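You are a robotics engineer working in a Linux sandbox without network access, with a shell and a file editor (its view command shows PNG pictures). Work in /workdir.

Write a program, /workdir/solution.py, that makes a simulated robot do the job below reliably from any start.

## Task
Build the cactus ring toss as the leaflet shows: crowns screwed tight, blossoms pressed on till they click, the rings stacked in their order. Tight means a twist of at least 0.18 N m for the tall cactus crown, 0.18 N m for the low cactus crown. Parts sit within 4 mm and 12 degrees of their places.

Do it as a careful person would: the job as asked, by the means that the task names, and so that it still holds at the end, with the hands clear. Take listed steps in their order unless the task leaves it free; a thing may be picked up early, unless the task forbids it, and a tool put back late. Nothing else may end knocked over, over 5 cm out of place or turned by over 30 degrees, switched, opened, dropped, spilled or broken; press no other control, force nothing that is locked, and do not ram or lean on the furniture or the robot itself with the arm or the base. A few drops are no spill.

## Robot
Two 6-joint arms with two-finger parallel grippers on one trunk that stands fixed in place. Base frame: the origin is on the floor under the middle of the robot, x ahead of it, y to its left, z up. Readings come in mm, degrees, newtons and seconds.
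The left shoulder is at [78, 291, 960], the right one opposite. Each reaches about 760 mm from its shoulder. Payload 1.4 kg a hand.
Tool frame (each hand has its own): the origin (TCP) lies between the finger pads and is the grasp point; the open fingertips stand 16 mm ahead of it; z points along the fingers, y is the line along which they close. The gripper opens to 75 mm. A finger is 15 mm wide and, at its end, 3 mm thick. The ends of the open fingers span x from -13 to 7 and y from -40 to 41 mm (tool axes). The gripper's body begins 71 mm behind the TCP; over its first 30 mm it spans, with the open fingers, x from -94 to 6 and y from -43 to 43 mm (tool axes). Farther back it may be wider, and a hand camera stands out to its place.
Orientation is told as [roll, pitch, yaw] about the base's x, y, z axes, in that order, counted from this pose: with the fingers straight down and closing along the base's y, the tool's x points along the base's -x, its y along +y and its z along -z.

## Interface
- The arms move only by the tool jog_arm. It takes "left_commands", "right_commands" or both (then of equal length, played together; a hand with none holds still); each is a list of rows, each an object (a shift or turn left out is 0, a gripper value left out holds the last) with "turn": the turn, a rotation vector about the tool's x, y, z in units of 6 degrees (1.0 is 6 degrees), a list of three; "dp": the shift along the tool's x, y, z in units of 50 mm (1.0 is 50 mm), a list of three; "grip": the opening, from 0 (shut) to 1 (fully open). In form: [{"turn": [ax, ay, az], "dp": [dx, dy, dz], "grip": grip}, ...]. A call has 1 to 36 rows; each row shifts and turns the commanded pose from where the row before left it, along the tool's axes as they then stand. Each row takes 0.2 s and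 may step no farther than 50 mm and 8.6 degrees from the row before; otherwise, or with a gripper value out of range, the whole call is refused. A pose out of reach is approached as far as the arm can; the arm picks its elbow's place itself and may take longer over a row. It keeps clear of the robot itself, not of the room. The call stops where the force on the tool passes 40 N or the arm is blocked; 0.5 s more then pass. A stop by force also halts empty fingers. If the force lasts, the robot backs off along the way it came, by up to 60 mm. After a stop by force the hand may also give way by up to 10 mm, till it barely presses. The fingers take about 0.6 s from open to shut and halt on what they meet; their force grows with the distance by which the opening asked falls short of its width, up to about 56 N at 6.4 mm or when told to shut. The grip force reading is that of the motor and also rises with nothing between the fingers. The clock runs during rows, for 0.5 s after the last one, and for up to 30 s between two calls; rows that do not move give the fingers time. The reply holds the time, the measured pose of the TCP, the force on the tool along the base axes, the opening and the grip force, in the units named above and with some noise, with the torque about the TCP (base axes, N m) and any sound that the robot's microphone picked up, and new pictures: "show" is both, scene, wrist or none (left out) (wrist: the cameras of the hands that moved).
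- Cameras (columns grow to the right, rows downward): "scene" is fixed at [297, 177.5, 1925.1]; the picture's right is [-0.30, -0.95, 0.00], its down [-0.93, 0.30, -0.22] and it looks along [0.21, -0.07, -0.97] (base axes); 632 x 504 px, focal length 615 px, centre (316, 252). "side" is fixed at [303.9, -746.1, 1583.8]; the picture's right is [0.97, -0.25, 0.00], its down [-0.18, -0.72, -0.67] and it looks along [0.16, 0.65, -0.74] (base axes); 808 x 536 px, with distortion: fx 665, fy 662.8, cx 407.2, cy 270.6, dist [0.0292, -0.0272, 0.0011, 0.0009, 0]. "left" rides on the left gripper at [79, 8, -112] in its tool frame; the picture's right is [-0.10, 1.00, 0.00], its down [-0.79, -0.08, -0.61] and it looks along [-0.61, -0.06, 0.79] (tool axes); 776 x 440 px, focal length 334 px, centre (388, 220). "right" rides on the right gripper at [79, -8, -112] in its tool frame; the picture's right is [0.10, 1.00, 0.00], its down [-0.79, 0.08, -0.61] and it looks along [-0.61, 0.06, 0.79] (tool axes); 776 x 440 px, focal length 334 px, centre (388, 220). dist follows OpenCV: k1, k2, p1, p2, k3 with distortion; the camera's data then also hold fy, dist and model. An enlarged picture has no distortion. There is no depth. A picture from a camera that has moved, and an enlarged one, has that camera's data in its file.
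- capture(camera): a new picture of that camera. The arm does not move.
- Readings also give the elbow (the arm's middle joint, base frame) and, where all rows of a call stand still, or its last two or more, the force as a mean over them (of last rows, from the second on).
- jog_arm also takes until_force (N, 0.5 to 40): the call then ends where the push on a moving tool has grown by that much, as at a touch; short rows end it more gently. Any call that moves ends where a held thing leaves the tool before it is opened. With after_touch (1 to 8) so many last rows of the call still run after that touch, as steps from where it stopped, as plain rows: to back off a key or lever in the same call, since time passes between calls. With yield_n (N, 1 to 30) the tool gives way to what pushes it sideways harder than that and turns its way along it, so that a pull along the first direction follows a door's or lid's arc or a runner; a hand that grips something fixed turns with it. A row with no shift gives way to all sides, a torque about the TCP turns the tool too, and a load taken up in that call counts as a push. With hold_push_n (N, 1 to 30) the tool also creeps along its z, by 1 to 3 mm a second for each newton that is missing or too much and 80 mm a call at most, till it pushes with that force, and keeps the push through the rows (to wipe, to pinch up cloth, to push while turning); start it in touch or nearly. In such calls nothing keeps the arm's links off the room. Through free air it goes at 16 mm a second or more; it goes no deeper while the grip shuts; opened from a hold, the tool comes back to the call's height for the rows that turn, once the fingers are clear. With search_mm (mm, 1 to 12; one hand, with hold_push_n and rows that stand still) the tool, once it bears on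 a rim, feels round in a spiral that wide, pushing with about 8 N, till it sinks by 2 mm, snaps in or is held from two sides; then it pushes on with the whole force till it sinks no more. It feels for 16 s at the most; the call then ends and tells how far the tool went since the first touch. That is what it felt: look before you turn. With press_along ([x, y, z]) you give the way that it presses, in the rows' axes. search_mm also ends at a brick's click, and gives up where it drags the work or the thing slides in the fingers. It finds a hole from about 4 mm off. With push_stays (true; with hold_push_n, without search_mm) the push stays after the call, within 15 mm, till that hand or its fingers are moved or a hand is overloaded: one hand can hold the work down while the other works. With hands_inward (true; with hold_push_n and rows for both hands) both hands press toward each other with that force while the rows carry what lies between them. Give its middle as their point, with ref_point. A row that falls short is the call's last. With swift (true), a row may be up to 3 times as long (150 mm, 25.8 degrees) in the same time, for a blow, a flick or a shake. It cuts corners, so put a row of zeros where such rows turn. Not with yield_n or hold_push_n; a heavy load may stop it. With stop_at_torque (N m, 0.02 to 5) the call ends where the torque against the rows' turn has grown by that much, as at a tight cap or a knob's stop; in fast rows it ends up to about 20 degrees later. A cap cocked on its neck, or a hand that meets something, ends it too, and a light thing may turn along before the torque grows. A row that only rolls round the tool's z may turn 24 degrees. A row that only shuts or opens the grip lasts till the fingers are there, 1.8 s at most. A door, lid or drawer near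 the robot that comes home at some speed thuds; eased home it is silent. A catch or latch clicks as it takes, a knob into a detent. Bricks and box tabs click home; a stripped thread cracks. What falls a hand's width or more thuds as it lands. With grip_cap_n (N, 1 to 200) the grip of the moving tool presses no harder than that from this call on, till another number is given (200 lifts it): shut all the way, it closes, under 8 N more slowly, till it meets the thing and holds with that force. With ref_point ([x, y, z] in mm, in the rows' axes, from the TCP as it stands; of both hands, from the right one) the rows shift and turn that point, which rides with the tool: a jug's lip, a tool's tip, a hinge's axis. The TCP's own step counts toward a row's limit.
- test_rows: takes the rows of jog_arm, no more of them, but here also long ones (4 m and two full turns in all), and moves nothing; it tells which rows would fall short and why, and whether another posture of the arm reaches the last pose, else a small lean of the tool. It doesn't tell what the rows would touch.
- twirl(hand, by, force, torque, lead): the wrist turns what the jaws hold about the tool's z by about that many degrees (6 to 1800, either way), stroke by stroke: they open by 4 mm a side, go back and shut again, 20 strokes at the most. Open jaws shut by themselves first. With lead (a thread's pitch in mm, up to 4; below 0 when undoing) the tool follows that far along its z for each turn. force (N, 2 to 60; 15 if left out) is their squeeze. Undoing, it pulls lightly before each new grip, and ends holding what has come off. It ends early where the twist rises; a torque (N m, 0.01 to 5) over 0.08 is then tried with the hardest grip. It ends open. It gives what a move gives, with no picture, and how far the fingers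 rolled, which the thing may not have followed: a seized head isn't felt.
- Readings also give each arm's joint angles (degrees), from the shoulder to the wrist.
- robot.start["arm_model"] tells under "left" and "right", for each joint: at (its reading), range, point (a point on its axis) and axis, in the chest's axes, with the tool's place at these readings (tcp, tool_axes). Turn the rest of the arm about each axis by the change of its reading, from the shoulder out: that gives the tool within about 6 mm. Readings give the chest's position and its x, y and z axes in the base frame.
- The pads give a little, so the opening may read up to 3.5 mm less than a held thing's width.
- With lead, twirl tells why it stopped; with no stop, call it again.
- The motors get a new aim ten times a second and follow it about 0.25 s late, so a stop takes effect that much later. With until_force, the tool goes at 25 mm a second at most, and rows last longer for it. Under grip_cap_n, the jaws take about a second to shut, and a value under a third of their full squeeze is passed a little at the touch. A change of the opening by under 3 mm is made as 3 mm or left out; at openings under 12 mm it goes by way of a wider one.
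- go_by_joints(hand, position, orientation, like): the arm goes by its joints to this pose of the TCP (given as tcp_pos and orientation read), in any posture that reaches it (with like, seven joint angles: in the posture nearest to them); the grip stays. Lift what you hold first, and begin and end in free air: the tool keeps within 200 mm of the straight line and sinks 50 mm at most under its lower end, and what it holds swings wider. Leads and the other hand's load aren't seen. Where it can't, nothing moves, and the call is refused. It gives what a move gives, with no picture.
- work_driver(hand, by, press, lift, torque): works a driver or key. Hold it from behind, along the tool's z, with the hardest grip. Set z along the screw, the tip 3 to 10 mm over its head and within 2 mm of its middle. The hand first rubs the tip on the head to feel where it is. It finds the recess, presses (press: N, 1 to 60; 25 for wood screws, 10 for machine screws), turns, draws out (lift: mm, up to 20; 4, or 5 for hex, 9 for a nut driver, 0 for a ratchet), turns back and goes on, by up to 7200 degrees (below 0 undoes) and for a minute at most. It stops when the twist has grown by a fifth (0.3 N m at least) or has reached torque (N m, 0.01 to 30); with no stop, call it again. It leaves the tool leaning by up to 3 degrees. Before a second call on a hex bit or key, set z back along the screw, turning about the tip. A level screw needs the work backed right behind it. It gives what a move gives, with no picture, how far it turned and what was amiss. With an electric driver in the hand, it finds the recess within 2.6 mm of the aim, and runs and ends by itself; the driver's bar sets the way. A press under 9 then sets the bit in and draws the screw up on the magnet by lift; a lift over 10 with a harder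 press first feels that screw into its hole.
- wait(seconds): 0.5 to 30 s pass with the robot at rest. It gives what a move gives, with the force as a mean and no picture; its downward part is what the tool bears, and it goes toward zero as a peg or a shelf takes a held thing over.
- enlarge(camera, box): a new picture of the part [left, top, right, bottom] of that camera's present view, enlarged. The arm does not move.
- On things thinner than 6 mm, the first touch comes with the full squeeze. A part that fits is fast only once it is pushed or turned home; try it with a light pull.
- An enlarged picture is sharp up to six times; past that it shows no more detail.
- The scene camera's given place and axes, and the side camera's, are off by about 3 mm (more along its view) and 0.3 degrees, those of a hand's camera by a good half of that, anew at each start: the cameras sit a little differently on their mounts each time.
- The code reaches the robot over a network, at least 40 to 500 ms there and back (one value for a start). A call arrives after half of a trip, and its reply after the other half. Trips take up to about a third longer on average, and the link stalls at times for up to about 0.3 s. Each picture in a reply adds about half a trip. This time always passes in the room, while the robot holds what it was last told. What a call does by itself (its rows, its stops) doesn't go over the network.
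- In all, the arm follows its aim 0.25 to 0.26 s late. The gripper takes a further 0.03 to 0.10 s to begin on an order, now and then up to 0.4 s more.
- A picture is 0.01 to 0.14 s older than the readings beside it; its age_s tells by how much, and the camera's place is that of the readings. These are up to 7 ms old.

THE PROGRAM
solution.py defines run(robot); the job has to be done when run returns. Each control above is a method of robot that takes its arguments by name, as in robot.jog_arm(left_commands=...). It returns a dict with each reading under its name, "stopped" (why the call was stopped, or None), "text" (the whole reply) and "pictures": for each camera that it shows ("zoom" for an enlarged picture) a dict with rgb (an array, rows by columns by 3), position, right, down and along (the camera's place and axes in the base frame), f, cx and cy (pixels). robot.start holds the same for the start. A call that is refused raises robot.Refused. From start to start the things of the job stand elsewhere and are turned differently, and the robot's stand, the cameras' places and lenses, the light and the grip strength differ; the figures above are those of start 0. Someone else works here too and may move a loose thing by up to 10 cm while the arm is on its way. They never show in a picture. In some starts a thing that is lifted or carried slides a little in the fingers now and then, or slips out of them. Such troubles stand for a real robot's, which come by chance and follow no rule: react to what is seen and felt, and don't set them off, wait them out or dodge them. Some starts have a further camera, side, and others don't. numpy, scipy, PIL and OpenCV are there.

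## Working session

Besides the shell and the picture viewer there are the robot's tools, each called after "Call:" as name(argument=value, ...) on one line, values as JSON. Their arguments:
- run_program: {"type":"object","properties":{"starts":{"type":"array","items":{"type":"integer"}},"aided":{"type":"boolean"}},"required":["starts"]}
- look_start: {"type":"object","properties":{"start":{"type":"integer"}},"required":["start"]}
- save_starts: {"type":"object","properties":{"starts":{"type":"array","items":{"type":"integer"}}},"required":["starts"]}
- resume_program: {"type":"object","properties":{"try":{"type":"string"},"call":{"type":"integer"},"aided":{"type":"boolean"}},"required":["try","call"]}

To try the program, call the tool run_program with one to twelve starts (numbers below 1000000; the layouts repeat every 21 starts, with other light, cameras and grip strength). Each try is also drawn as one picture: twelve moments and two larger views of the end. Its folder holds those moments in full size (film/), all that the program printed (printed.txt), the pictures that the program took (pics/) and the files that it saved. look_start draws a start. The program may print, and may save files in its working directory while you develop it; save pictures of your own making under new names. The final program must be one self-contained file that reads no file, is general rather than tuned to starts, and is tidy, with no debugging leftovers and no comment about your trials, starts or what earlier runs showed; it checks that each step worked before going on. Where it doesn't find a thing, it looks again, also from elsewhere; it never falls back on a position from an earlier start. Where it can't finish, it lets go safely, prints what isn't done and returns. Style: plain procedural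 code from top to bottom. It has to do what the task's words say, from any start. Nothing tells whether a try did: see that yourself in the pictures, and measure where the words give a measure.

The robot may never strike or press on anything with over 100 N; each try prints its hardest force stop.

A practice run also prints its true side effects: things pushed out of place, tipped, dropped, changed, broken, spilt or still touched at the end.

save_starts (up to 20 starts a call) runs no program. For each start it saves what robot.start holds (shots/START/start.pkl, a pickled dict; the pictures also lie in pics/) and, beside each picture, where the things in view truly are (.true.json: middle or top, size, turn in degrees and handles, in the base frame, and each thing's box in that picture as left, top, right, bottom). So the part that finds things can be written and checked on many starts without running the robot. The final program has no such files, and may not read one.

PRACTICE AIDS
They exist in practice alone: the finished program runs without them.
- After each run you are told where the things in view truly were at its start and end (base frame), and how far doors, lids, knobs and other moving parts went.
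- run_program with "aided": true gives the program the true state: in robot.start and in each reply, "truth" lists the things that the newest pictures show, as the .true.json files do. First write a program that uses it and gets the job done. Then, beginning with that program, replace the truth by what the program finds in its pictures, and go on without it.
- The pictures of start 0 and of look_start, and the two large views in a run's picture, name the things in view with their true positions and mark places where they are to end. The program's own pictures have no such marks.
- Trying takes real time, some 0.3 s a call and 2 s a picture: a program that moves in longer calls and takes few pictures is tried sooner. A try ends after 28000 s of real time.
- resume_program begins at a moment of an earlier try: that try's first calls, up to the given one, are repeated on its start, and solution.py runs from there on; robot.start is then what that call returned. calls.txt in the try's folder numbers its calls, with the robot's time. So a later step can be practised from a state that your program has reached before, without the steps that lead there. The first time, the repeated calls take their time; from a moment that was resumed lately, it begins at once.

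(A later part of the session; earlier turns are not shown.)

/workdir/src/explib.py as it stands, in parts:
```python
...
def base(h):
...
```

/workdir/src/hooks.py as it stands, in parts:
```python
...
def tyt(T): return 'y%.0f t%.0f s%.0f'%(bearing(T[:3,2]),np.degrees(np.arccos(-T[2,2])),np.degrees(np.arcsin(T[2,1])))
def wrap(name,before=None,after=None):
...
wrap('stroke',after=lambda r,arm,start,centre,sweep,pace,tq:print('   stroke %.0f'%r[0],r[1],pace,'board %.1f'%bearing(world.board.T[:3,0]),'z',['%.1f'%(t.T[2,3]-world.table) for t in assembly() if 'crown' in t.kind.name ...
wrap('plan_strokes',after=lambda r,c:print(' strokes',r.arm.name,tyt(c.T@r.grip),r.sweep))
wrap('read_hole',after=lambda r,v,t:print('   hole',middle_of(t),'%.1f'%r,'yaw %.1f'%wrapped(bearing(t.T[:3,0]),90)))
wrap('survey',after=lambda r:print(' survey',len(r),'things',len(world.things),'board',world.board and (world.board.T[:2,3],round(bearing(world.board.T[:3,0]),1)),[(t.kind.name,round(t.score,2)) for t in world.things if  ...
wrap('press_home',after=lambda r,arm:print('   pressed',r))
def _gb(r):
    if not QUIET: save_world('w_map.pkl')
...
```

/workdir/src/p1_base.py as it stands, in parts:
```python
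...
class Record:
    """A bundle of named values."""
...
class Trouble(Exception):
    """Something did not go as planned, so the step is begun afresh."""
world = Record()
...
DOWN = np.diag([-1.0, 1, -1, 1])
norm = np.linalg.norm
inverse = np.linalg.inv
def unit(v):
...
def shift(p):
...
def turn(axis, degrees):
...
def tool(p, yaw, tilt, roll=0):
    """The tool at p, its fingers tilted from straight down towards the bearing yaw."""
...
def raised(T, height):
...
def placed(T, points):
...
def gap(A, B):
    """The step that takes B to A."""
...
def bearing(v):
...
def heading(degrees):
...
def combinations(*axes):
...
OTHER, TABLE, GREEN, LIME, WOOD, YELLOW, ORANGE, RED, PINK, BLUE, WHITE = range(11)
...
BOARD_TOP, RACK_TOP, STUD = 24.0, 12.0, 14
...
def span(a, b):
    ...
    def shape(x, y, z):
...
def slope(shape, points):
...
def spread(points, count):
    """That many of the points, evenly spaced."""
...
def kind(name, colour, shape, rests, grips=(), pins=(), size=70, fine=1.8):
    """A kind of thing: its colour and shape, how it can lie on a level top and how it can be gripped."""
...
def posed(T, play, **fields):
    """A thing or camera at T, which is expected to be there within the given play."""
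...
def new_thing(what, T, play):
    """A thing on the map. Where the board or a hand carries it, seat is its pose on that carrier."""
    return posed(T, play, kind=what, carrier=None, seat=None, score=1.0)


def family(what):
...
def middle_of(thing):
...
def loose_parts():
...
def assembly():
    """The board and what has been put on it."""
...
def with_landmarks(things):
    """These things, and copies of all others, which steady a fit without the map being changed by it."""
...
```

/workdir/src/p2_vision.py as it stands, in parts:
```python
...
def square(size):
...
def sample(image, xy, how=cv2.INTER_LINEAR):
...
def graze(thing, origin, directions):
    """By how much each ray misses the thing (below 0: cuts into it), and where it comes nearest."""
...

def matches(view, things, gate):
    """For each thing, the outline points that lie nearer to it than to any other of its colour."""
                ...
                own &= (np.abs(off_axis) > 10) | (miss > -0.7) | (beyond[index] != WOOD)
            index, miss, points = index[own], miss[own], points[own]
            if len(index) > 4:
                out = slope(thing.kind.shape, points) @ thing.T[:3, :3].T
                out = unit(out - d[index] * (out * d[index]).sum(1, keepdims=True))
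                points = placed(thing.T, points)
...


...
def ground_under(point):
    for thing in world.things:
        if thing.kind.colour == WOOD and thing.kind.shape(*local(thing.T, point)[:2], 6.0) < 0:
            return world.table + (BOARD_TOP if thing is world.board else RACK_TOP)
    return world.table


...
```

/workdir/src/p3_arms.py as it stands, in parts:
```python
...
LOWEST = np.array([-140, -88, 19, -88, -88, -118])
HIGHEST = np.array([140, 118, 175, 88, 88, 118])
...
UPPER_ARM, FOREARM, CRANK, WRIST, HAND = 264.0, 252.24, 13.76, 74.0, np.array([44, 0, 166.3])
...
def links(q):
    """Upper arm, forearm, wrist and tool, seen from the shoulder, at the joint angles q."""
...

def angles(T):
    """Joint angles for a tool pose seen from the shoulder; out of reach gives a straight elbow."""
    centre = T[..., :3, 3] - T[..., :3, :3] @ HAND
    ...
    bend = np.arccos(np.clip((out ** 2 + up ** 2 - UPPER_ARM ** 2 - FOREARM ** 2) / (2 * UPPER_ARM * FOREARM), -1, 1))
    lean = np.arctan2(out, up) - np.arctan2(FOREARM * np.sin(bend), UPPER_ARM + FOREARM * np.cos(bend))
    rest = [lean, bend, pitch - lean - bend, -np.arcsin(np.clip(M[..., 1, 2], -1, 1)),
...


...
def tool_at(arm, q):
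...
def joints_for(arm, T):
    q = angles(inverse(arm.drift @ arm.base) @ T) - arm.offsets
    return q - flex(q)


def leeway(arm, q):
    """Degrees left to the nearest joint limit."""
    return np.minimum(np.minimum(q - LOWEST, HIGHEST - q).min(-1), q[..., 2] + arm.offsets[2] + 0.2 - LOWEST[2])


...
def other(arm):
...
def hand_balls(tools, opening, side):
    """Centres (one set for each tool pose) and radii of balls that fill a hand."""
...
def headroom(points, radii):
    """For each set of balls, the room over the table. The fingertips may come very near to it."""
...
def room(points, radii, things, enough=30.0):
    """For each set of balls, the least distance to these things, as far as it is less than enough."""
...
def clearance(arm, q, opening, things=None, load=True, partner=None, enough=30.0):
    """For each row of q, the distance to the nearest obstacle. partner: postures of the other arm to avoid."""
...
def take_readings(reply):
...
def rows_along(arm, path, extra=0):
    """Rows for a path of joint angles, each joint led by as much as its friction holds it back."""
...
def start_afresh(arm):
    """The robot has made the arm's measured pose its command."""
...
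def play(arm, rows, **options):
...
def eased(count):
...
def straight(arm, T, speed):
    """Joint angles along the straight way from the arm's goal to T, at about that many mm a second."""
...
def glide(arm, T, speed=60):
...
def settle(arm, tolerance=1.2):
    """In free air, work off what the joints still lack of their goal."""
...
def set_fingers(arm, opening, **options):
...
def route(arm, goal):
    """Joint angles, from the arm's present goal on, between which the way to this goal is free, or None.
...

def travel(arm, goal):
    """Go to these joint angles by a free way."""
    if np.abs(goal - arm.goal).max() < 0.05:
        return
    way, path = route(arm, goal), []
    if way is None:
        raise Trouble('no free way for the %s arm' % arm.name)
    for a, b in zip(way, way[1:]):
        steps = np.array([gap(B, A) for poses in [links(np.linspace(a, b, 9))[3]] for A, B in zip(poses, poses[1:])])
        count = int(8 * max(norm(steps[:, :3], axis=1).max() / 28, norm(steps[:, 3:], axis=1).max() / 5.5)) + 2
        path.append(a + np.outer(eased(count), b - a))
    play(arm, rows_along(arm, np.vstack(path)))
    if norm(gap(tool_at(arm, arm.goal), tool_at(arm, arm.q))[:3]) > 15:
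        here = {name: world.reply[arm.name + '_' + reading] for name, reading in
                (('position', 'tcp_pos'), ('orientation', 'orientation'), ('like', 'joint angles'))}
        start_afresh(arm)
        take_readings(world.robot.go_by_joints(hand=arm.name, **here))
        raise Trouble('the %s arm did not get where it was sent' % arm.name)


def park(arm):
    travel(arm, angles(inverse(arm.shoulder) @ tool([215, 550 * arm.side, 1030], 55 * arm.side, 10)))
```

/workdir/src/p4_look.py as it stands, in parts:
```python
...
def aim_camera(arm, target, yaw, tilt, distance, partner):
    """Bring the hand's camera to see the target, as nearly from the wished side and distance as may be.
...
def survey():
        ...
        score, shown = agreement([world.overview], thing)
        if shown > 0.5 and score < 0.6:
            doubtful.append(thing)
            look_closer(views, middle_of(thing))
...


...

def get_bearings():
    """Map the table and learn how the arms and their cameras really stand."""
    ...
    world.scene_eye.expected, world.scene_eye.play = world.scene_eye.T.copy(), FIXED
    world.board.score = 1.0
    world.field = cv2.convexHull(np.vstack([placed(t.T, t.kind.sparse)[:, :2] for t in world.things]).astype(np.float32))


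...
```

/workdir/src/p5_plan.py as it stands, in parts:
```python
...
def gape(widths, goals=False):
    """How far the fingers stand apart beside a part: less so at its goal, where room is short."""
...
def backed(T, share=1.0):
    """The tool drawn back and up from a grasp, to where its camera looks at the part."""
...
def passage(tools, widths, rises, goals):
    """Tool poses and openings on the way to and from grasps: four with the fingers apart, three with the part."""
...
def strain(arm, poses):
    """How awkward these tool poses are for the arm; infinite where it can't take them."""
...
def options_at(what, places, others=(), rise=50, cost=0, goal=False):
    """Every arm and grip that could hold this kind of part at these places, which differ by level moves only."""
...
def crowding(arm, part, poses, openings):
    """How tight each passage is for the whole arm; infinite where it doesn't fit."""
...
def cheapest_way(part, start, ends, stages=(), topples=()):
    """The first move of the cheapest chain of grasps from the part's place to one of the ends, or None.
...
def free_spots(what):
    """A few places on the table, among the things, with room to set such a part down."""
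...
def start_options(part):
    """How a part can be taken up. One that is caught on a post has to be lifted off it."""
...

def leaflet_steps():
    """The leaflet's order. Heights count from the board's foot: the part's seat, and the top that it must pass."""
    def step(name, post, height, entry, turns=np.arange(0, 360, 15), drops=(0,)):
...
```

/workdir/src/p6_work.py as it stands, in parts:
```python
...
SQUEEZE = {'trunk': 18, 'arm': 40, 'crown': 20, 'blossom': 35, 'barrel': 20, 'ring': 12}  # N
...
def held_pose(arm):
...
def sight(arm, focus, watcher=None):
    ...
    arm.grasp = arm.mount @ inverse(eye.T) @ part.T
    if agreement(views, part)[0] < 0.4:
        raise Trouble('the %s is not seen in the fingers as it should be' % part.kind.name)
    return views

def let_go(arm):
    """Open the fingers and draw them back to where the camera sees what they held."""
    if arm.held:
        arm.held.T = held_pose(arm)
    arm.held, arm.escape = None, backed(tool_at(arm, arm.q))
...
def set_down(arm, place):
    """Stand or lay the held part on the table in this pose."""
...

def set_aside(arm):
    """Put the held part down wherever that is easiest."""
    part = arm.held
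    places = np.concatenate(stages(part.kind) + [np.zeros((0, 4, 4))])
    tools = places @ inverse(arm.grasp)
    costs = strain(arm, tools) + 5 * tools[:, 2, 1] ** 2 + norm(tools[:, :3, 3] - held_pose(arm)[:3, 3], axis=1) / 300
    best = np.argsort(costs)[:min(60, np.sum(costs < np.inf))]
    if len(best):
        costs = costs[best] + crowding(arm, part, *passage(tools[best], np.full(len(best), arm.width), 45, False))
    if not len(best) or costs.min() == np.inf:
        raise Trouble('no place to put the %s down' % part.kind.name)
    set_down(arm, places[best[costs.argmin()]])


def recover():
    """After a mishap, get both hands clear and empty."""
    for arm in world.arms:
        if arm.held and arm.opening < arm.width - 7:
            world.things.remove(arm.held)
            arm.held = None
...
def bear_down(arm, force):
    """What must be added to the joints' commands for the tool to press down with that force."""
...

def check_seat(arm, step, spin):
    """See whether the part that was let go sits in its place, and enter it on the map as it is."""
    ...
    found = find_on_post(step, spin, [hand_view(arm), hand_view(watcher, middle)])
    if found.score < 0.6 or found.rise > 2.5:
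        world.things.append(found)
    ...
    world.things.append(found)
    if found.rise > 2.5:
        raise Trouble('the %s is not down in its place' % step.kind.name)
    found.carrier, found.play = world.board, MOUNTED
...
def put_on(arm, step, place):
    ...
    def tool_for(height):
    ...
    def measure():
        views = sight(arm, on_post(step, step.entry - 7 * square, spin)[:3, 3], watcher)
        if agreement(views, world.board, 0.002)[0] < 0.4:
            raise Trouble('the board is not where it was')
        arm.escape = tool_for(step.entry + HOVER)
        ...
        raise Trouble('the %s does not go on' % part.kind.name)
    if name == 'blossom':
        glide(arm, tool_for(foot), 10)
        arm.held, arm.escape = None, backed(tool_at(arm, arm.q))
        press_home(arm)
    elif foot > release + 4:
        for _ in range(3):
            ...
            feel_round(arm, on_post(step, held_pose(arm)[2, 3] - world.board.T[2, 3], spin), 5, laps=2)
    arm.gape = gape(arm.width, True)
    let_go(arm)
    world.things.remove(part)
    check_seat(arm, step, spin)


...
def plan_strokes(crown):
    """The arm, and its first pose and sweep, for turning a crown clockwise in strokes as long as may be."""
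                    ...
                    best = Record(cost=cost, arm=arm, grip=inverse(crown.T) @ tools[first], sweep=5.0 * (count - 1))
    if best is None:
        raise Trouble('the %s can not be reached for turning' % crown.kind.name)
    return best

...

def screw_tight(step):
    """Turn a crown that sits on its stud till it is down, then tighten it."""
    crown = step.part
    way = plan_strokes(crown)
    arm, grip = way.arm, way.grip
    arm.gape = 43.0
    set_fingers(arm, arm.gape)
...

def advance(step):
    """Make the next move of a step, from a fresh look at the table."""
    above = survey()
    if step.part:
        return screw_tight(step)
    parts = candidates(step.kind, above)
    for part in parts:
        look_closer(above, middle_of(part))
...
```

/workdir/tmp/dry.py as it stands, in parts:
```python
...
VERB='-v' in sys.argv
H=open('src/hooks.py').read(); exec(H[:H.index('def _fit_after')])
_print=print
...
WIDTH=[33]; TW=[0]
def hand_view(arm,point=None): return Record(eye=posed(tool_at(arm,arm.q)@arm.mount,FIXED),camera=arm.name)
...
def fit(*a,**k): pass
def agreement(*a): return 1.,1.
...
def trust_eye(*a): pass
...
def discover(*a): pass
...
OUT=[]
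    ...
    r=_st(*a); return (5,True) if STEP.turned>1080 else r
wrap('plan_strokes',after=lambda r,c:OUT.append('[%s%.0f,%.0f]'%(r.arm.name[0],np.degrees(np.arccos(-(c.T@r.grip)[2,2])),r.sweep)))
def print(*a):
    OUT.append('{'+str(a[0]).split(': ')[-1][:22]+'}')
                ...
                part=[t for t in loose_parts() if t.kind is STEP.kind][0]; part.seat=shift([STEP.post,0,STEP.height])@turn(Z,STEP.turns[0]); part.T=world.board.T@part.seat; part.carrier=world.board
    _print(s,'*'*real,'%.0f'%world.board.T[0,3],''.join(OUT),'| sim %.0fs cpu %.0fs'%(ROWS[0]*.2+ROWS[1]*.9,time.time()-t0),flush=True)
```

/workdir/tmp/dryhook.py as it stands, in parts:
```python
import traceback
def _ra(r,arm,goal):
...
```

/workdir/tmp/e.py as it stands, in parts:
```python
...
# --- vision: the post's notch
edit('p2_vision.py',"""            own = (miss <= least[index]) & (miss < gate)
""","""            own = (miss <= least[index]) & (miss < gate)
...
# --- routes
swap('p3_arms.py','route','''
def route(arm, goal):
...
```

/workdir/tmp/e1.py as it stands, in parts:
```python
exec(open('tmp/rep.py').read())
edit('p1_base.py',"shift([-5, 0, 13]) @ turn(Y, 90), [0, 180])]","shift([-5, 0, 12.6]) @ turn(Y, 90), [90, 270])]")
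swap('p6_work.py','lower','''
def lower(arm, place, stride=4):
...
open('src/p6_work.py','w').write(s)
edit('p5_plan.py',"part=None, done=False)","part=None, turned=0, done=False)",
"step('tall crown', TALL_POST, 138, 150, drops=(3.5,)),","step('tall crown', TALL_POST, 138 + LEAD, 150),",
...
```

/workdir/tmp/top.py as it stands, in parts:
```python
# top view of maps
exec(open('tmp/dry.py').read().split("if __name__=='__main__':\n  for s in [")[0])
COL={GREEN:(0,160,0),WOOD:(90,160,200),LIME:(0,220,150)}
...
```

```bash
cd /workdir; cat > tmp/e2.py <<'EOF'
exec(open('tmp/rep.py').read())
# --- vision: occlusion, usual score
edit('p2_vision.py',"""            index, miss, points = index[own], miss[own], points[own]
""","""            index, miss, points = index[own], miss[own], points[own]
            own = ~covered(view, things, d[index], beyond[index], placed(thing.T, points))
            index, miss, points = index[own], miss[own], points[own]
""","def matches(view, things, gate):",'''def covered(view, things, directions, beyond, points):
    """Which of these outline points are where a part of another colour stands before them."""
    origin, hidden = view.eye.T[:3, 3], np.zeros(len(points), bool)
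    for thing in (t for t in things if t.kind.colour != WOOD):
        index = np.flatnonzero(beyond == thing.kind.colour)
        if len(index):
            miss, nearest = graze(thing, origin, directions[index])
            lead = ((points[index] - placed(thing.T, nearest)) * directions[index]).sum(1)
            hidden[index] |= (miss < 4) & (lead > 0)
    return hidden


def matches(view, things, gate):''')
edit('p1_base.py',"return posed(T, play, kind=what, carrier=None, seat=None, score=1.0)","return posed(T, play, kind=what, carrier=None, seat=None, score=1.0, usual=1.0)")
edit('p4_look.py',"""        if shown > 0.5 and score < 0.6:
""","""        thing.usual = score if thing.usual is None else thing.usual  # from above, part of it may be hidden for good
        if shown > 0.5 and score < min(0.6, 0.7 * thing.usual):
""","""    world.board.score = 1.0
""","""    for thing in world.things:
        thing.usual = None
    world.board.score = 1.0
""","def get_bearings():",'''def look_for(arm, part):
    """Strike a part from the map and search for it with the hand's camera, around where it was."""
    world.things.remove(part)
    point, known, views = middle_of(part), list(world.things), []
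    for aside in (0, 35 * arm.side, -35 * arm.side):
        if aim_camera(arm, point, bearing(point - arm.base[:3, 3]) + aside, 55, 270, other(arm).q[None]):
            views.insert(0, hand_view(arm))
            fit(views[:1], with_landmarks([]))
            world.things = list(known)
            discover(views, [part.kind.colour])
            found = [t for t in world.things if t not in known]
            for thing in found:
                thing.usual = None
            if any(t.kind is part.kind and t.score > 0.85 for t in found):
                return


def get_bearings():''')
# --- arms
edit('p3_arms.py','''def angles(T):
    """Joint angles for a tool pose seen from the shoulder; out of reach gives a straight elbow."""''','''def angles(T, least_bend=0):
    """Joint angles for a tool pose seen from the shoulder; one out of reach gets the least bend of the elbow."""''',
"""    lean = np.arctan2(out, up)""","""    bend = np.maximum(bend, np.radians(least_bend))
    lean = np.arctan2(out, up)""",
"q = angles(inverse(arm.drift @ arm.base) @ T) - arm.offsets","q = angles(inverse(arm.drift @ arm.base) @ T, LOWEST[2] + 1 + arm.offsets[2] - CRANK) - arm.offsets",
'''def leeway(arm, q):
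    """Degrees left to the nearest joint limit."""
    return np.minimum(np.minimum(q - LOWEST, HIGHEST - q).min(-1), q[..., 2] + arm.offsets[2] + 0.2 - LOWEST[2])''',
'''def leeway(q):
    """Degrees left to the nearest joint limit. The last few of the elbow's add no reach to speak of."""
    return np.minimum(q - LOWEST - [0, 0, 6, 0, 0, 0], HIGHEST - q).min(-1)''')
import re
for f in ('p3_arms.py','p4_look.py','p5_plan.py','p6_work.py'):
    s=open('src/'+f).read(); open('src/'+f,'w').write(s.replace('leeway(arm, ','leeway('))
swap('p3_arms.py','travel','''
def travel(arm, goal):
    """Go to these joint angles by a free way."""
    def miss():
        return norm(gap(tool_at(arm, arm.goal), tool_at(arm, arm.q))[:3])

    if np.abs(goal - arm.goal).max() < 0.05:
        return
    way, path = route(arm, np.clip(goal, LOWEST + 0.6, HIGHEST - 0.6)), []
    if way is None:
        raise Trouble('no free way for the %s arm' % arm.name)
    for a, b in zip(way, way[1:]):
        steps = np.array([gap(B, A) for poses in [links(np.linspace(a, b, 9))[3]] for A, B in zip(poses, poses[1:])])
        count = max(norm(steps[:, :3], axis=1).max() / 3.5, norm(steps[:, 3:], axis=1).max() / 0.7, np.abs(b - a).max() / 5.5)
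        path.append(a + np.outer(eased(int(count) + 2), b - a))
    play(arm, rows_along(arm, np.vstack(path)))
    if miss() > 15:
        # Rows may have fallen short, so the command is set anew: where it should be if that is near.
        if miss() > 70:
            start_afresh(arm)
        T = arm.shoulder @ links(arm.command)[3] @ DOWN
        take_readings(world.robot.go_by_joints(
            hand=arm.name, position=T[:3, 3].tolist(), like=world.reply[arm.name + '_joint angles'],
            orientation=Rotation.from_matrix(T[:3, :3]).as_euler('xyz', degrees=True).tolist()))
        if miss() > 30 or np.abs(goal - arm.goal).max() > 2:
            raise Trouble('the %s arm did not get where it was sent' % arm.name)
''')
# --- planning of drags and pulls
edit('p5_plan.py',"def leaflet_steps():",'''def can_be_moved(part):
    """Whether some grasp takes the part from where it is to a free place on the table."""
    return bool(cheapest_way(part, start_options(part), [options_at(part.kind, places) for places in stages(part.kind)]))


def helpful_slides(part):
    """Level moves that are free for the part and take it towards open ground within easy reach, the best first."""
    others = [t for t in world.things + world.fences if t is not part]
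    x, y = np.meshgrid(np.arange(0, 1000, 10.0), np.arange(-800, 800, 10.0), indexing='ij')
    points = np.column_stack([x.ravel(), y.ravel(), np.full(x.size, world.table + 8)])
    space = room(points[:, None], np.zeros(1), others, 90.0).reshape(x.shape) / part.kind.radius
    inside = np.reshape([cv2.pointPolygonTest(world.field, (a, b), True) for a, b in points[:, :2]], x.shape)
    reach = np.min([span(x - arm.base[0, 3], y - arm.base[1, 3]) for arm in world.arms], axis=0)
    toll = 1 + 8 * np.clip(1.05 - space, 0, 0.5) + 20 * (space < 0.3) + np.maximum(-inside - 20, 0) / 40 + 3 * (reach > 790)
    left = np.where((space > 1.1) & (reach < 560) & (x > 320) & (inside > 0), 10 * np.maximum(1.8 - space, 0), 999.0)
    for _ in range(60):
        left = np.minimum(left, np.minimum(cv2.erode(left, cv2.getStructuringElement(cv2.MORPH_CROSS, (3, 3))) + toll,
                                           cv2.erode(left, square(3)) + 1.41 * toll))
    length, direction = combinations([30, 50, 75, 105], np.arange(0, 360, 15))
    moves = heading(direction) * length[:, None]
    left = sample(left.astype(np.float32), ((middle_of(part) + moves)[None, :, 1::-1] + [800, 0]) / 10)[0]
    body = placed(part.T, part.kind.sparse)
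    swept = (body + moves[:, None, None] * np.linspace(0.2, 1, 5)[:, None, None]).reshape(len(moves), -1, 3)
    free = room(swept, np.zeros(swept.shape[1]), others) > min(room(body[None], np.zeros(len(body)), others)[0] - 2, 4)
    return moves[free][np.argsort(left[free])]


def plan_drag(part):
    """How shut fingertips can be set on a part that no grasp can get at, so as to slide it elsewhere, or None."""
    skin = spread(part.kind.skin[slope(part.kind.shape, part.kind.skin) @ part.T[2, :3] > 0.75], 60)
    spots, normals = placed(part.T, skin), slope(part.kind.shape, skin) @ part.T[:3, :3].T
    arm = min(world.arms, key=lambda a: norm(middle_of(part) - a.base[:3, 3]))
    spot, yaw, tilt, roll = combinations(range(len(spots)), [-30, -15, 0, 15, 30], [-15, 0, 20, 35, 45, 50, 55, 60, 65],
                                         [-110, -90, -60, -30, 0, 30, 60, 90, 110])
    tools = tool(spots[spot], bearing(middle_of(part) - arm.base[:3, 3]) + yaw, tilt, roll)
    tools = tools @ shift(np.tanh(4 * tools[:, 2, :3]) * [5.5, 3, 0] - [1, 0, 15])  # the tips' lowest corner touches
    costs = strain(arm, tools) / 3 + norm(spots[spot] - middle_of(part), axis=1) / 40
    usable = np.flatnonzero(costs < np.inf)
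    for batch in np.array_split(usable, len(usable) // 500 + 1) if len(usable) else []:
        points, radii = hand_balls(tools[batch], 0, arm.side)
        free = np.minimum(headroom(points, radii) - 4, room(points, radii, [part], 2.0) + 1.2)
        costs[batch[free < 0]] = np.inf
    others = [t for t in world.things if t is not part]
    for move in helpful_slides(part)[:30]:
        # Best is a spot just behind the crest, where the fingertips push as much as they press.
        total = costs + 5 * norm(normals[spot, :2] + 0.4 * unit(move)[:2], axis=1)
        best = np.argsort(total)[:min(1500, np.sum(total < np.inf))]
        best = best[strain(arm, shift(move) @ tools[best]) < np.inf]
        for poses in ([tools], [shift(move) @ tools], [shift(move / 2) @ tools], [backed(tools)]):
            if len(best):
                q = joints_for(arm, poses[0][best])
                best = best[(clearance(arm, q, 0.0, others, enough=5.0) > 4) & (leeway(q) > 1)]
        if len(best):
            return Record(arm=arm, part=part, grip=inverse(part.T) @ tools[best[0]], move=move)
    return None


def plan_pull():
    """How the board can be drawn nearer by a trunk that sits on it, or None."""
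    others = [t for t in world.things if t not in assembly()]
    rim = placed(world.board.T, world.board.kind.skin[world.board.kind.skin[:, 2] < BOARD_TOP])
    slack = min(room(rim[None], np.zeros(len(rim)), others)[0] - 1, 5)
    trunks = sorted((t for t in assembly() if t.kind.name == 'long trunk'), key=lambda t: abs(t.seat[0, 3]))
    for length, direction in zip(*combinations([45, 32, 20], [180, 160, 200, 140, 220])):
        move = heading(direction) * length
        if room(rim + np.multiply.outer([0.5, 1], move)[:, None], np.zeros(len(rim)), others).min() < slack:
            continue
        for trunk in trunks:
            options = options_at(trunk.kind, trunk.T[None], rise=0)
            for i in np.argsort(options.cost)[:150]:
                arm, grip = world.arms[options.hand[i]], trunk.kind.grips[options.grip[i]]
                poses = np.array([backed(trunk.T @ grip, share) for share in (0, 0.4, 1)])
                here, there = joints_for(arm, poses), joints_for(arm, shift(move) @ poses)
                if min(clearance(arm, here, 47.0, [t for t in world.things if t is not trunk]).min(),
                       clearance(arm, there, 47.0, others).min(), leeway(np.r_[here, there]).min() + 3) > 4:
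                    return Record(arm=arm, part=trunk, grip=grip, width=33.0, move=move)
    return None


def leaflet_steps():''',"for poses in ([tools], [shift(move) @ tools], [shift(move / 2) @ tools], [backed(tools)]):","for poses in (tools, shift(move) @ tools, shift(move / 2) @ tools, backed(tools)):","poses[0][best])","poses[best])")
swap('p6_work.py','take','''
def approach(way, opening, above):
    """Bring the hand before a part and look at it from close by. Gives the pose in which the tool is to meet it."""
    arm, part = way.arm, way.part
    arm.gape = opening
    set_fingers(arm, opening)
    travel(arm, joints_for(arm, backed(part.T @ way.grip)))
    view = hand_view(arm)
    fit(above + [view], with_landmarks(assembly() if part.carrier else [part]), focus=middle_of(part))
    if agreement([view], part)[0] < 0.5:
        if not part.carrier:
            look_for(arm, part)
        raise Trouble('the %s is not where it was' % part.kind.name)
    trust_eye(arm, view)
    arm.escape = tool_at(arm, arm.goal)
    return part.T @ way.grip


def close_on(way, above):
    """Grip a part as planned. Gives the tool's pose."""
    arm, T = way.arm, approach(way, gape(way.width), above)
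    glide(arm, backed(T, 0.45), 40)
    glide(arm, T, 20)
    settle(arm)
    set_fingers(arm, 0, grip_cap_n=SQUEEZE[family(way.part.kind)])
    if not -6 < arm.opening - way.width < 4:
        way.part.usual = 1.0
        raise Trouble('the fingers did not close on the %s' % way.part.kind.name)
    return T


def take(way, above):
    """Grip a part and lift it."""
    arm, T = way.arm, close_on(way, above)
    arm.held, arm.grasp, arm.width = way.part, inverse(way.grip), way.width
    arm.taken, arm.escape = way.part.T.copy(), raised(T, way.rise)
    glide(arm, arm.escape, 40)
    arm.escape = None


def drag(way, above):
    """Slide a part over the table under the shut fingertips, and see where it has got to."""
    arm, T = way.arm, approach(way, 0.0, above)
    glide(arm, raised(T, 18), 40)
    glide(arm, raised(T, 3), 15)
    settle(arm)
    arm.escape = raised(shift(way.move) @ T, 45)
    path = straight(arm, T, 5)
    play(arm, rows_along(arm, path, np.outer(eased(len(path)), bear_down(arm, 2.5))))
    play(arm, rows_along(arm, straight(arm, shift(way.move) @ T, 25), bear_down(arm, 2.5)))
    way.part.T = shift(way.move) @ way.part.T
    glide(arm, arm.escape, 30)
    arm.escape = None
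    look_for(arm, way.part)


def pull_board(way, above):
    """Draw the board nearer by a trunk."""
    arm, T = way.arm, close_on(way, above)
    glide(arm, shift(way.move) @ T, 15)
    move = (tool_at(arm, arm.q) - T)[:3, 3] * [1, 1, 0]
    for thing in assembly():
        thing.T, thing.expected = shift(move) @ thing.T, shift(move) @ thing.expected
    let_go(arm)
''')
swap('p6_work.py','set_aside','''
def set_aside(arm):
    """Put the held part down wherever that is easiest: as it can rest if may be, or else as it was taken."""
    part = arm.held
    spots = free_spots(part.kind)
    as_taken = shift(-arm.taken[:3, 3]) @ arm.taken
    as_taken = raised(as_taken, -placed(as_taken, part.kind.skin)[:, 2].min())
    for drop, sets in ((0, stages(part.kind)), (0, [at_spots(part.kind, as_taken, spots)]), (5, stages(part.kind)),
                       (8, [at_spots(part.kind, as_taken, spots)]), (22, [at_spots(part.kind, as_taken, spots)])):
        places = raised(np.concatenate(sets + [np.zeros((0, 4, 4))]), drop)
        tools = places @ inverse(arm.grasp)
        costs = strain(arm, tools) + 5 * tools[:, 2, 1] ** 2 + norm(tools[:, :3, 3] - held_pose(arm)[:3, 3], axis=1) / 300
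        best = np.argsort(costs)[:min(80, np.sum(costs < np.inf))]
        if len(best):
            costs = costs[best] + crowding(arm, part, *passage(tools[best], np.full(len(best), arm.width), 45, False))
            if costs.min() < np.inf:
                return set_down(arm, places[best[costs.argmin()]])
    raise Trouble('no place to put the %s down' % part.kind.name)
''')
swap('p5_plan.py','stages','''
def at_spots(what, rest, spots):
    """Poses of a part that lies in this way at each of the spots, in all turns."""
    spot, yaw = combinations(np.arange(len(spots)), np.arange(0, 360, 24))
    return shift(spots[spot]) @ turn(Z, yaw) @ shift(-placed(rest, what.middle[None])[0] * [1, 1, 0]) @ rest


def stages(what):
    """Poses in which such a part can be set down for a new grasp: one set for each way it can lie."""
    spots = free_spots(what)
    return [at_spots(what, rest, spots) for rest in what.rests[:2 if family(what) in ('arm', 'crown') else 1] if len(spots)]
''')
swap('p6_work.py','press_home','''
def press_home(arm, T):
    """Press the part that the tool holds at T straight down, harder each time, till it is heard to snap on."""
    swell = np.r_[np.arange(1, 11), 10, 10, np.arange(9, -1, -1)] / 10
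    for attempt, force in enumerate((18, 22, 22, 25, 25, 28, 28, 32)):
        if attempt and attempt % 2 == 0:  # let it right itself on the pin
            set_fingers(arm, arm.gape)
            glide(arm, raised(T, 5), 12)
            glide(arm, T, 8)
            settle(arm)
            set_fingers(arm, 0, grip_cap_n=SQUEEZE['blossom'])
        try:
            play(arm, rows_along(arm, [joints_for(arm, T)] * len(swell), np.outer(swell, bear_down(arm, force))))
        except Trouble:
            pass
        if any(sound in world.reply['text'] for sound in ('snap', 'click')):
            return True
    return False
''')
edit('p6_work.py',"""        if agreement(views, world.board, 0.002)[0] < 0.4:
""","""        if max(agreement(views, thing, 0.15 if thing.carrier else 0.002)[0] for thing in assembly()) < 0.45:
""","""    if agreement(views, part)[0] < 0.4:
        raise Trouble('the %s is not seen in""","""    if agreement(views, part)[0] < (0.15 if part.kind.colour == WHITE else 0.4):  # the leaflet is white as well
        raise Trouble('the %s is not seen in""",
"""    if name == 'blossom':
        glide(arm, tool_for(foot), 10)
        arm.held, arm.escape = None, backed(tool_at(arm, arm.q))
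        press_home(arm)
""","""    arm.gape, loose = gape(arm.width, True), False
    if name == 'blossom':
        glide(arm, tool_for(foot), 10)
        arm.held, arm.escape = None, backed(tool_at(arm, arm.q))
        loose = not press_home(arm, tool_for(foot))
""","""    arm.gape = gape(arm.width, True)
    let_go(arm)
    world.things.remove(part)
    check_seat(arm, step, spin)
""","""    let_go(arm)
    world.things.remove(part)
    check_seat(arm, step, spin, loose)
""","def check_seat(arm, step, spin):","def check_seat(arm, step, spin, loose):","""    if found.rise > 2.5:
        raise""","""    if found.rise > 3.2 or loose:
        raise""","found.score < 0.6 or found.rise > 2.5:","found.score < 0.6 or found.rise > 3.2:",
"""    if way is None:
        raise Trouble('no way to take the %s to its place' % step.kind.name)
""","""    if way is None:
        return make_way(parts, above)
""","def advance(step):",'''def make_way(parts, above):
    """No grasp takes any of these parts to its seat. Bring the board or else one of the parts into better reach."""
    way = plan_pull() if not parts or any(can_be_moved(part) for part in parts) else None
    if way:
        return pull_board(way, above)
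    for part in sorted(parts, key=lambda t: norm(middle_of(t) - [400, 0, world.table])):
        way = plan_drag(part)
        if way:
            return drag(way, above)
    raise Trouble('out of reach')


def advance(step):''',"""    if step.part:
        return screw_tight(step)
""","""    if step.part:
        way = plan_strokes(step.part)
        return screw_tight(step, way) if way else make_way([], above)
""","""    if best is None:
        raise Trouble('the %s can not be reached for turning' % crown.kind.name)
""","","""def screw_tight(step):""","def screw_tight(step, way):","""    crown = step.part
    way = plan_strokes(crown)
    arm, grip = way.arm, way.grip
""","""    arm, grip, crown = way.arm, way.grip, step.part
""")
s=open('src/hooks.py').read()
s=s.replace("after=lambda r,arm:print('   pressed',r)","after=lambda r,arm,T:print('   pressed',r)").replace("print(' strokes',r.arm.name","r and print(' strokes',r.arm.name")
s=s.replace("def _gb(r):","""wrap('drag',lambda w,ab:print(' drag',w.arm.name,w.part.kind.name,middle_of(w.part),tyt(w.part.T@w.grip),'at',w.grip[:3,3],'by',w.move))
wrap('pull_board',lambda w,ab:print(' pull',w.arm.name,middle_of(w.part),tyt(w.part.T@w.grip),'by',w.move))
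wrap('look_for',after=lambda r,arm,part:print('   looked for',middle_of(part),[(middle_of(t),'%.2f'%t.score) for t in loose_parts() if t.kind is part.kind]))
def _gb(r):""")
open('src/hooks.py','w').write(s)
s=open('tmp/dry.py').read()
s=s.replace("after=lambda r,c:OUT.append(","after=lambda r,c:r and OUT.append(").replace("def print(*a):","""def look_for(arm,part): pass
def _d(w,ab): WIDTH[0]=0; OUT.append('D%.0f,%.0f(%.0f@%.0f)'%(np.degrees(np.arccos(-(w.part.T@w.grip)[2,2])),norm((middle_of(w.part)-w.arm.base[:3,3])[:2]),norm(w.move),bearing(w.move)))
wrap('drag',_d)
def _p(w,ab): WIDTH[0]=33; OUT.append('PULL%.0f@%.0f '%(norm(w.move),bearing(w.move)))
wrap('pull_board',_p)
def print(*a):""").replace("[0])[2:6]","")
s=s.replace("_print(s,'*'*real,'%.0f'%world.board.T[0,3],''.join(OUT)","_print(s,'*'*real,'%.0f'%world.board.T[0,3],''.join(OUT).replace('{out of reach}'*3,'{oor}')")
open('tmp/dry.py','w').write(s)
EOF
python tmp/e2.py; sed -i 's/leeway(arm,/leeway(/g' tmp/dryhook.py tmp/d8.py; rm -f tmp/rf_*; (timeout 570 python tmp/dry.py -v 0 4 5 6 8 > tmp/dA.txt 2>&1 & timeout 570 python tmp/dry.py -v 1 9 11 12 14 > tmp/dB.txt 2>&1; wait); cat tmp/dA.txt tmp/dB.txt | cut -c1-420
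```

```text
Traceback (most recent call last):
  File "/workdir/tmp/dry.py", line 56, in <module>
    OUT.append(' %d:'%k); carry_out(STEP)
                          ~~~~~~~~~^^^^^^
  File "<string>", line 2119, in carry_out
  File "<string>", line 2090, in advance
  File "<string>", line 1276, in survey
AttributeError: 'Record' object has no attribute 'usual'
Traceback (most recent call last):
  File "/workdir/tmp/dry.py", line 56, in <module>
    OUT.append(' %d:'%k); carry_out(STEP)
                          ~~~~~~~~~^^^^^^
  File "<string>", line 2119, in carry_out
  File "<string>", line 2090, in advance
  File "<string>", line 1276, in survey
AttributeError: 'Record' object has no attribute 'usual'
```

```bash
cd /workdir && ls && wc -l src/*.py && cat build.sh && cat tmp/dry.py
```

```text
__pycache__
build.sh
exp
maps
pics
runs
shots
solution.py
src
start0
tmp
    35 src/dev.py
    46 src/devlib.py
    23 src/draw.py
    75 src/explib.py
    82 src/hooks.py
   301 src/p1_base.py
   436 src/p2_vision.py
   335 src/p3_arms.py
   296 src/p4_look.py
   274 src/p5_plan.py
   494 src/p6_work.py
    24 src/replay.py
    12 src/t_back.py
     5 src/t_cal.py
    16 src/t_part.py
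    25 src/t_resume.py
  2479 total
#!/bin/bash
# usage: build.sh [tail.py]   (dev build with recorder);  build.sh final
cd /workdir
if [ "$1" = final ]; then cat src/p[0-9]*.py > solution.py; else cat src/p[0-9]*.py $1 src/dev.py > solution.py; fi
python -m py_compile solution.py && wc -l solution.py
# kinematic dry run: perfect arms, no pictures.  usage: dry.py [-v] layouts...
import os,glob
exec(open('tmp/pl.py').read().split("if __name__")[0])
VERB='-v' in sys.argv
H=open('src/hooks.py').read(); exec(H[:H.index('def _fit_after')])
_print=print
ROWS=[0,0]
def play(arm,rows,**o):
    ROWS[0]+=len(rows); ROWS[1]+=1+len(rows)//36; arm.q=arm.goal
    if 'grip' in rows[0]:
        arm.opening=rows[0]['grip']*75 or WIDTH[0]
    world.reply={'text':'click','stopped':None,arm.name+'_ft_torque':[0,0,TW[0]],'t':0}
WIDTH=[33]; TW=[0]
def hand_view(arm,point=None): return Record(eye=posed(tool_at(arm,arm.q)@arm.mount,FIXED),camera=arm.name)
def scene_view(p=None): return Record()
def fit(*a,**k): pass
def agreement(*a): return 1.,1.
def look_closer(*a): pass
def read_hole(*a): return 0
def trust_eye(*a): pass
_sg=sight
def sight(arm,f,w=None):
    r=_sg(arm,f,w); arm.held.T=held_pose(arm); return r
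def follow_board(v): pass
def discover(*a): pass
def blobs(*a): return []
OUT=[]
def _t(w,ab):
    WIDTH[0]=w.width; OUT.append('%s%.0f'%(w.arm.name[0],np.degrees(np.arccos(-(w.part.T@w.grip)[2,2])))+('/%.0f'%np.degrees(np.arccos(-(w.to@w.grip)[2,2]))+('v%.0f'%(w.to[2,3]-world.table-STEP.height) if w.to[2,3]-world.table-STEP.height>4 else '') if w.final else '>'))
wrap('take',_t)
def _s(arm,start,centre,sweep,pace,tq): WIDTH[0]=33
wrap('stroke',_s)
_st=stroke
def stroke(*a):
    r=_st(*a); return (5,True) if STEP.turned>1080 else r
wrap('plan_strokes',after=lambda r,c:r and OUT.append('[%s%.0f,%.0f]'%(r.arm.name[0],np.degrees(np.arccos(-(c.T@r.grip)[2,2])),r.sweep)))
def look_for(arm,part): pass
def _d(w,ab): WIDTH[0]=0; OUT.append('D%.0f,%.0f(%.0f@%.0f)'%(np.degrees(np.arccos(-(w.part.T@w.grip)[2,2])),norm((middle_of(w.part)-w.arm.base[:3,3])[:2]),norm(w.move),bearing(w.move)))
wrap('drag',_d)
def _p(w,ab): WIDTH[0]=33; OUT.append('PULL%.0f@%.0f '%(norm(w.move),bearing(w.move)))
wrap('pull_board',_p)
def print(*a):
    OUT.append('{'+str(a[0]).split(': ')[-1][:22]+'}')
if os.path.exists('tmp/dryhook.py'): exec(open('tmp/dryhook.py').read())
PATIENCE=2
def setup(s):
    f=sorted(glob.glob('maps/%d_*.pkl'%s))
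    setw(s); world.robot.Refused=KeyError
    if f: load_world(f[-1],world.robot)
    for a in world.arms: a.calibrated=True; a.q=a.goal
    return bool(f)
if __name__=='__main__':
  for s in [int(a) for a in sys.argv[1:] if a.isdigit()]:
    real=setup(s); t0=time.time(); OUT.clear(); ROWS[:]=0,0
    for k,STEP in enumerate(leaflet_steps()):
        OUT.append(' %d:'%k); carry_out(STEP)
        if not STEP.done:
            OUT.append('FAIL')
            for a in world.arms: a.held=a.escape=None
            if not STEP.part:
                part=[t for t in loose_parts() if t.kind is STEP.kind][0]; part.seat=shift([STEP.post,0,STEP.height])@turn(Z,STEP.turns[0]); part.T=world.board.T@part.seat; part.carrier=world.board
    _print(s,'*'*real,'%.0f'%world.board.T[0,3],''.join(OUT).replace('{out of reach}'*3,'{oor}'),'| sim %.0fs cpu %.0fs'%(ROWS[0]*.2+ROWS[1]*.9,time.time()-t0),flush=True)
```

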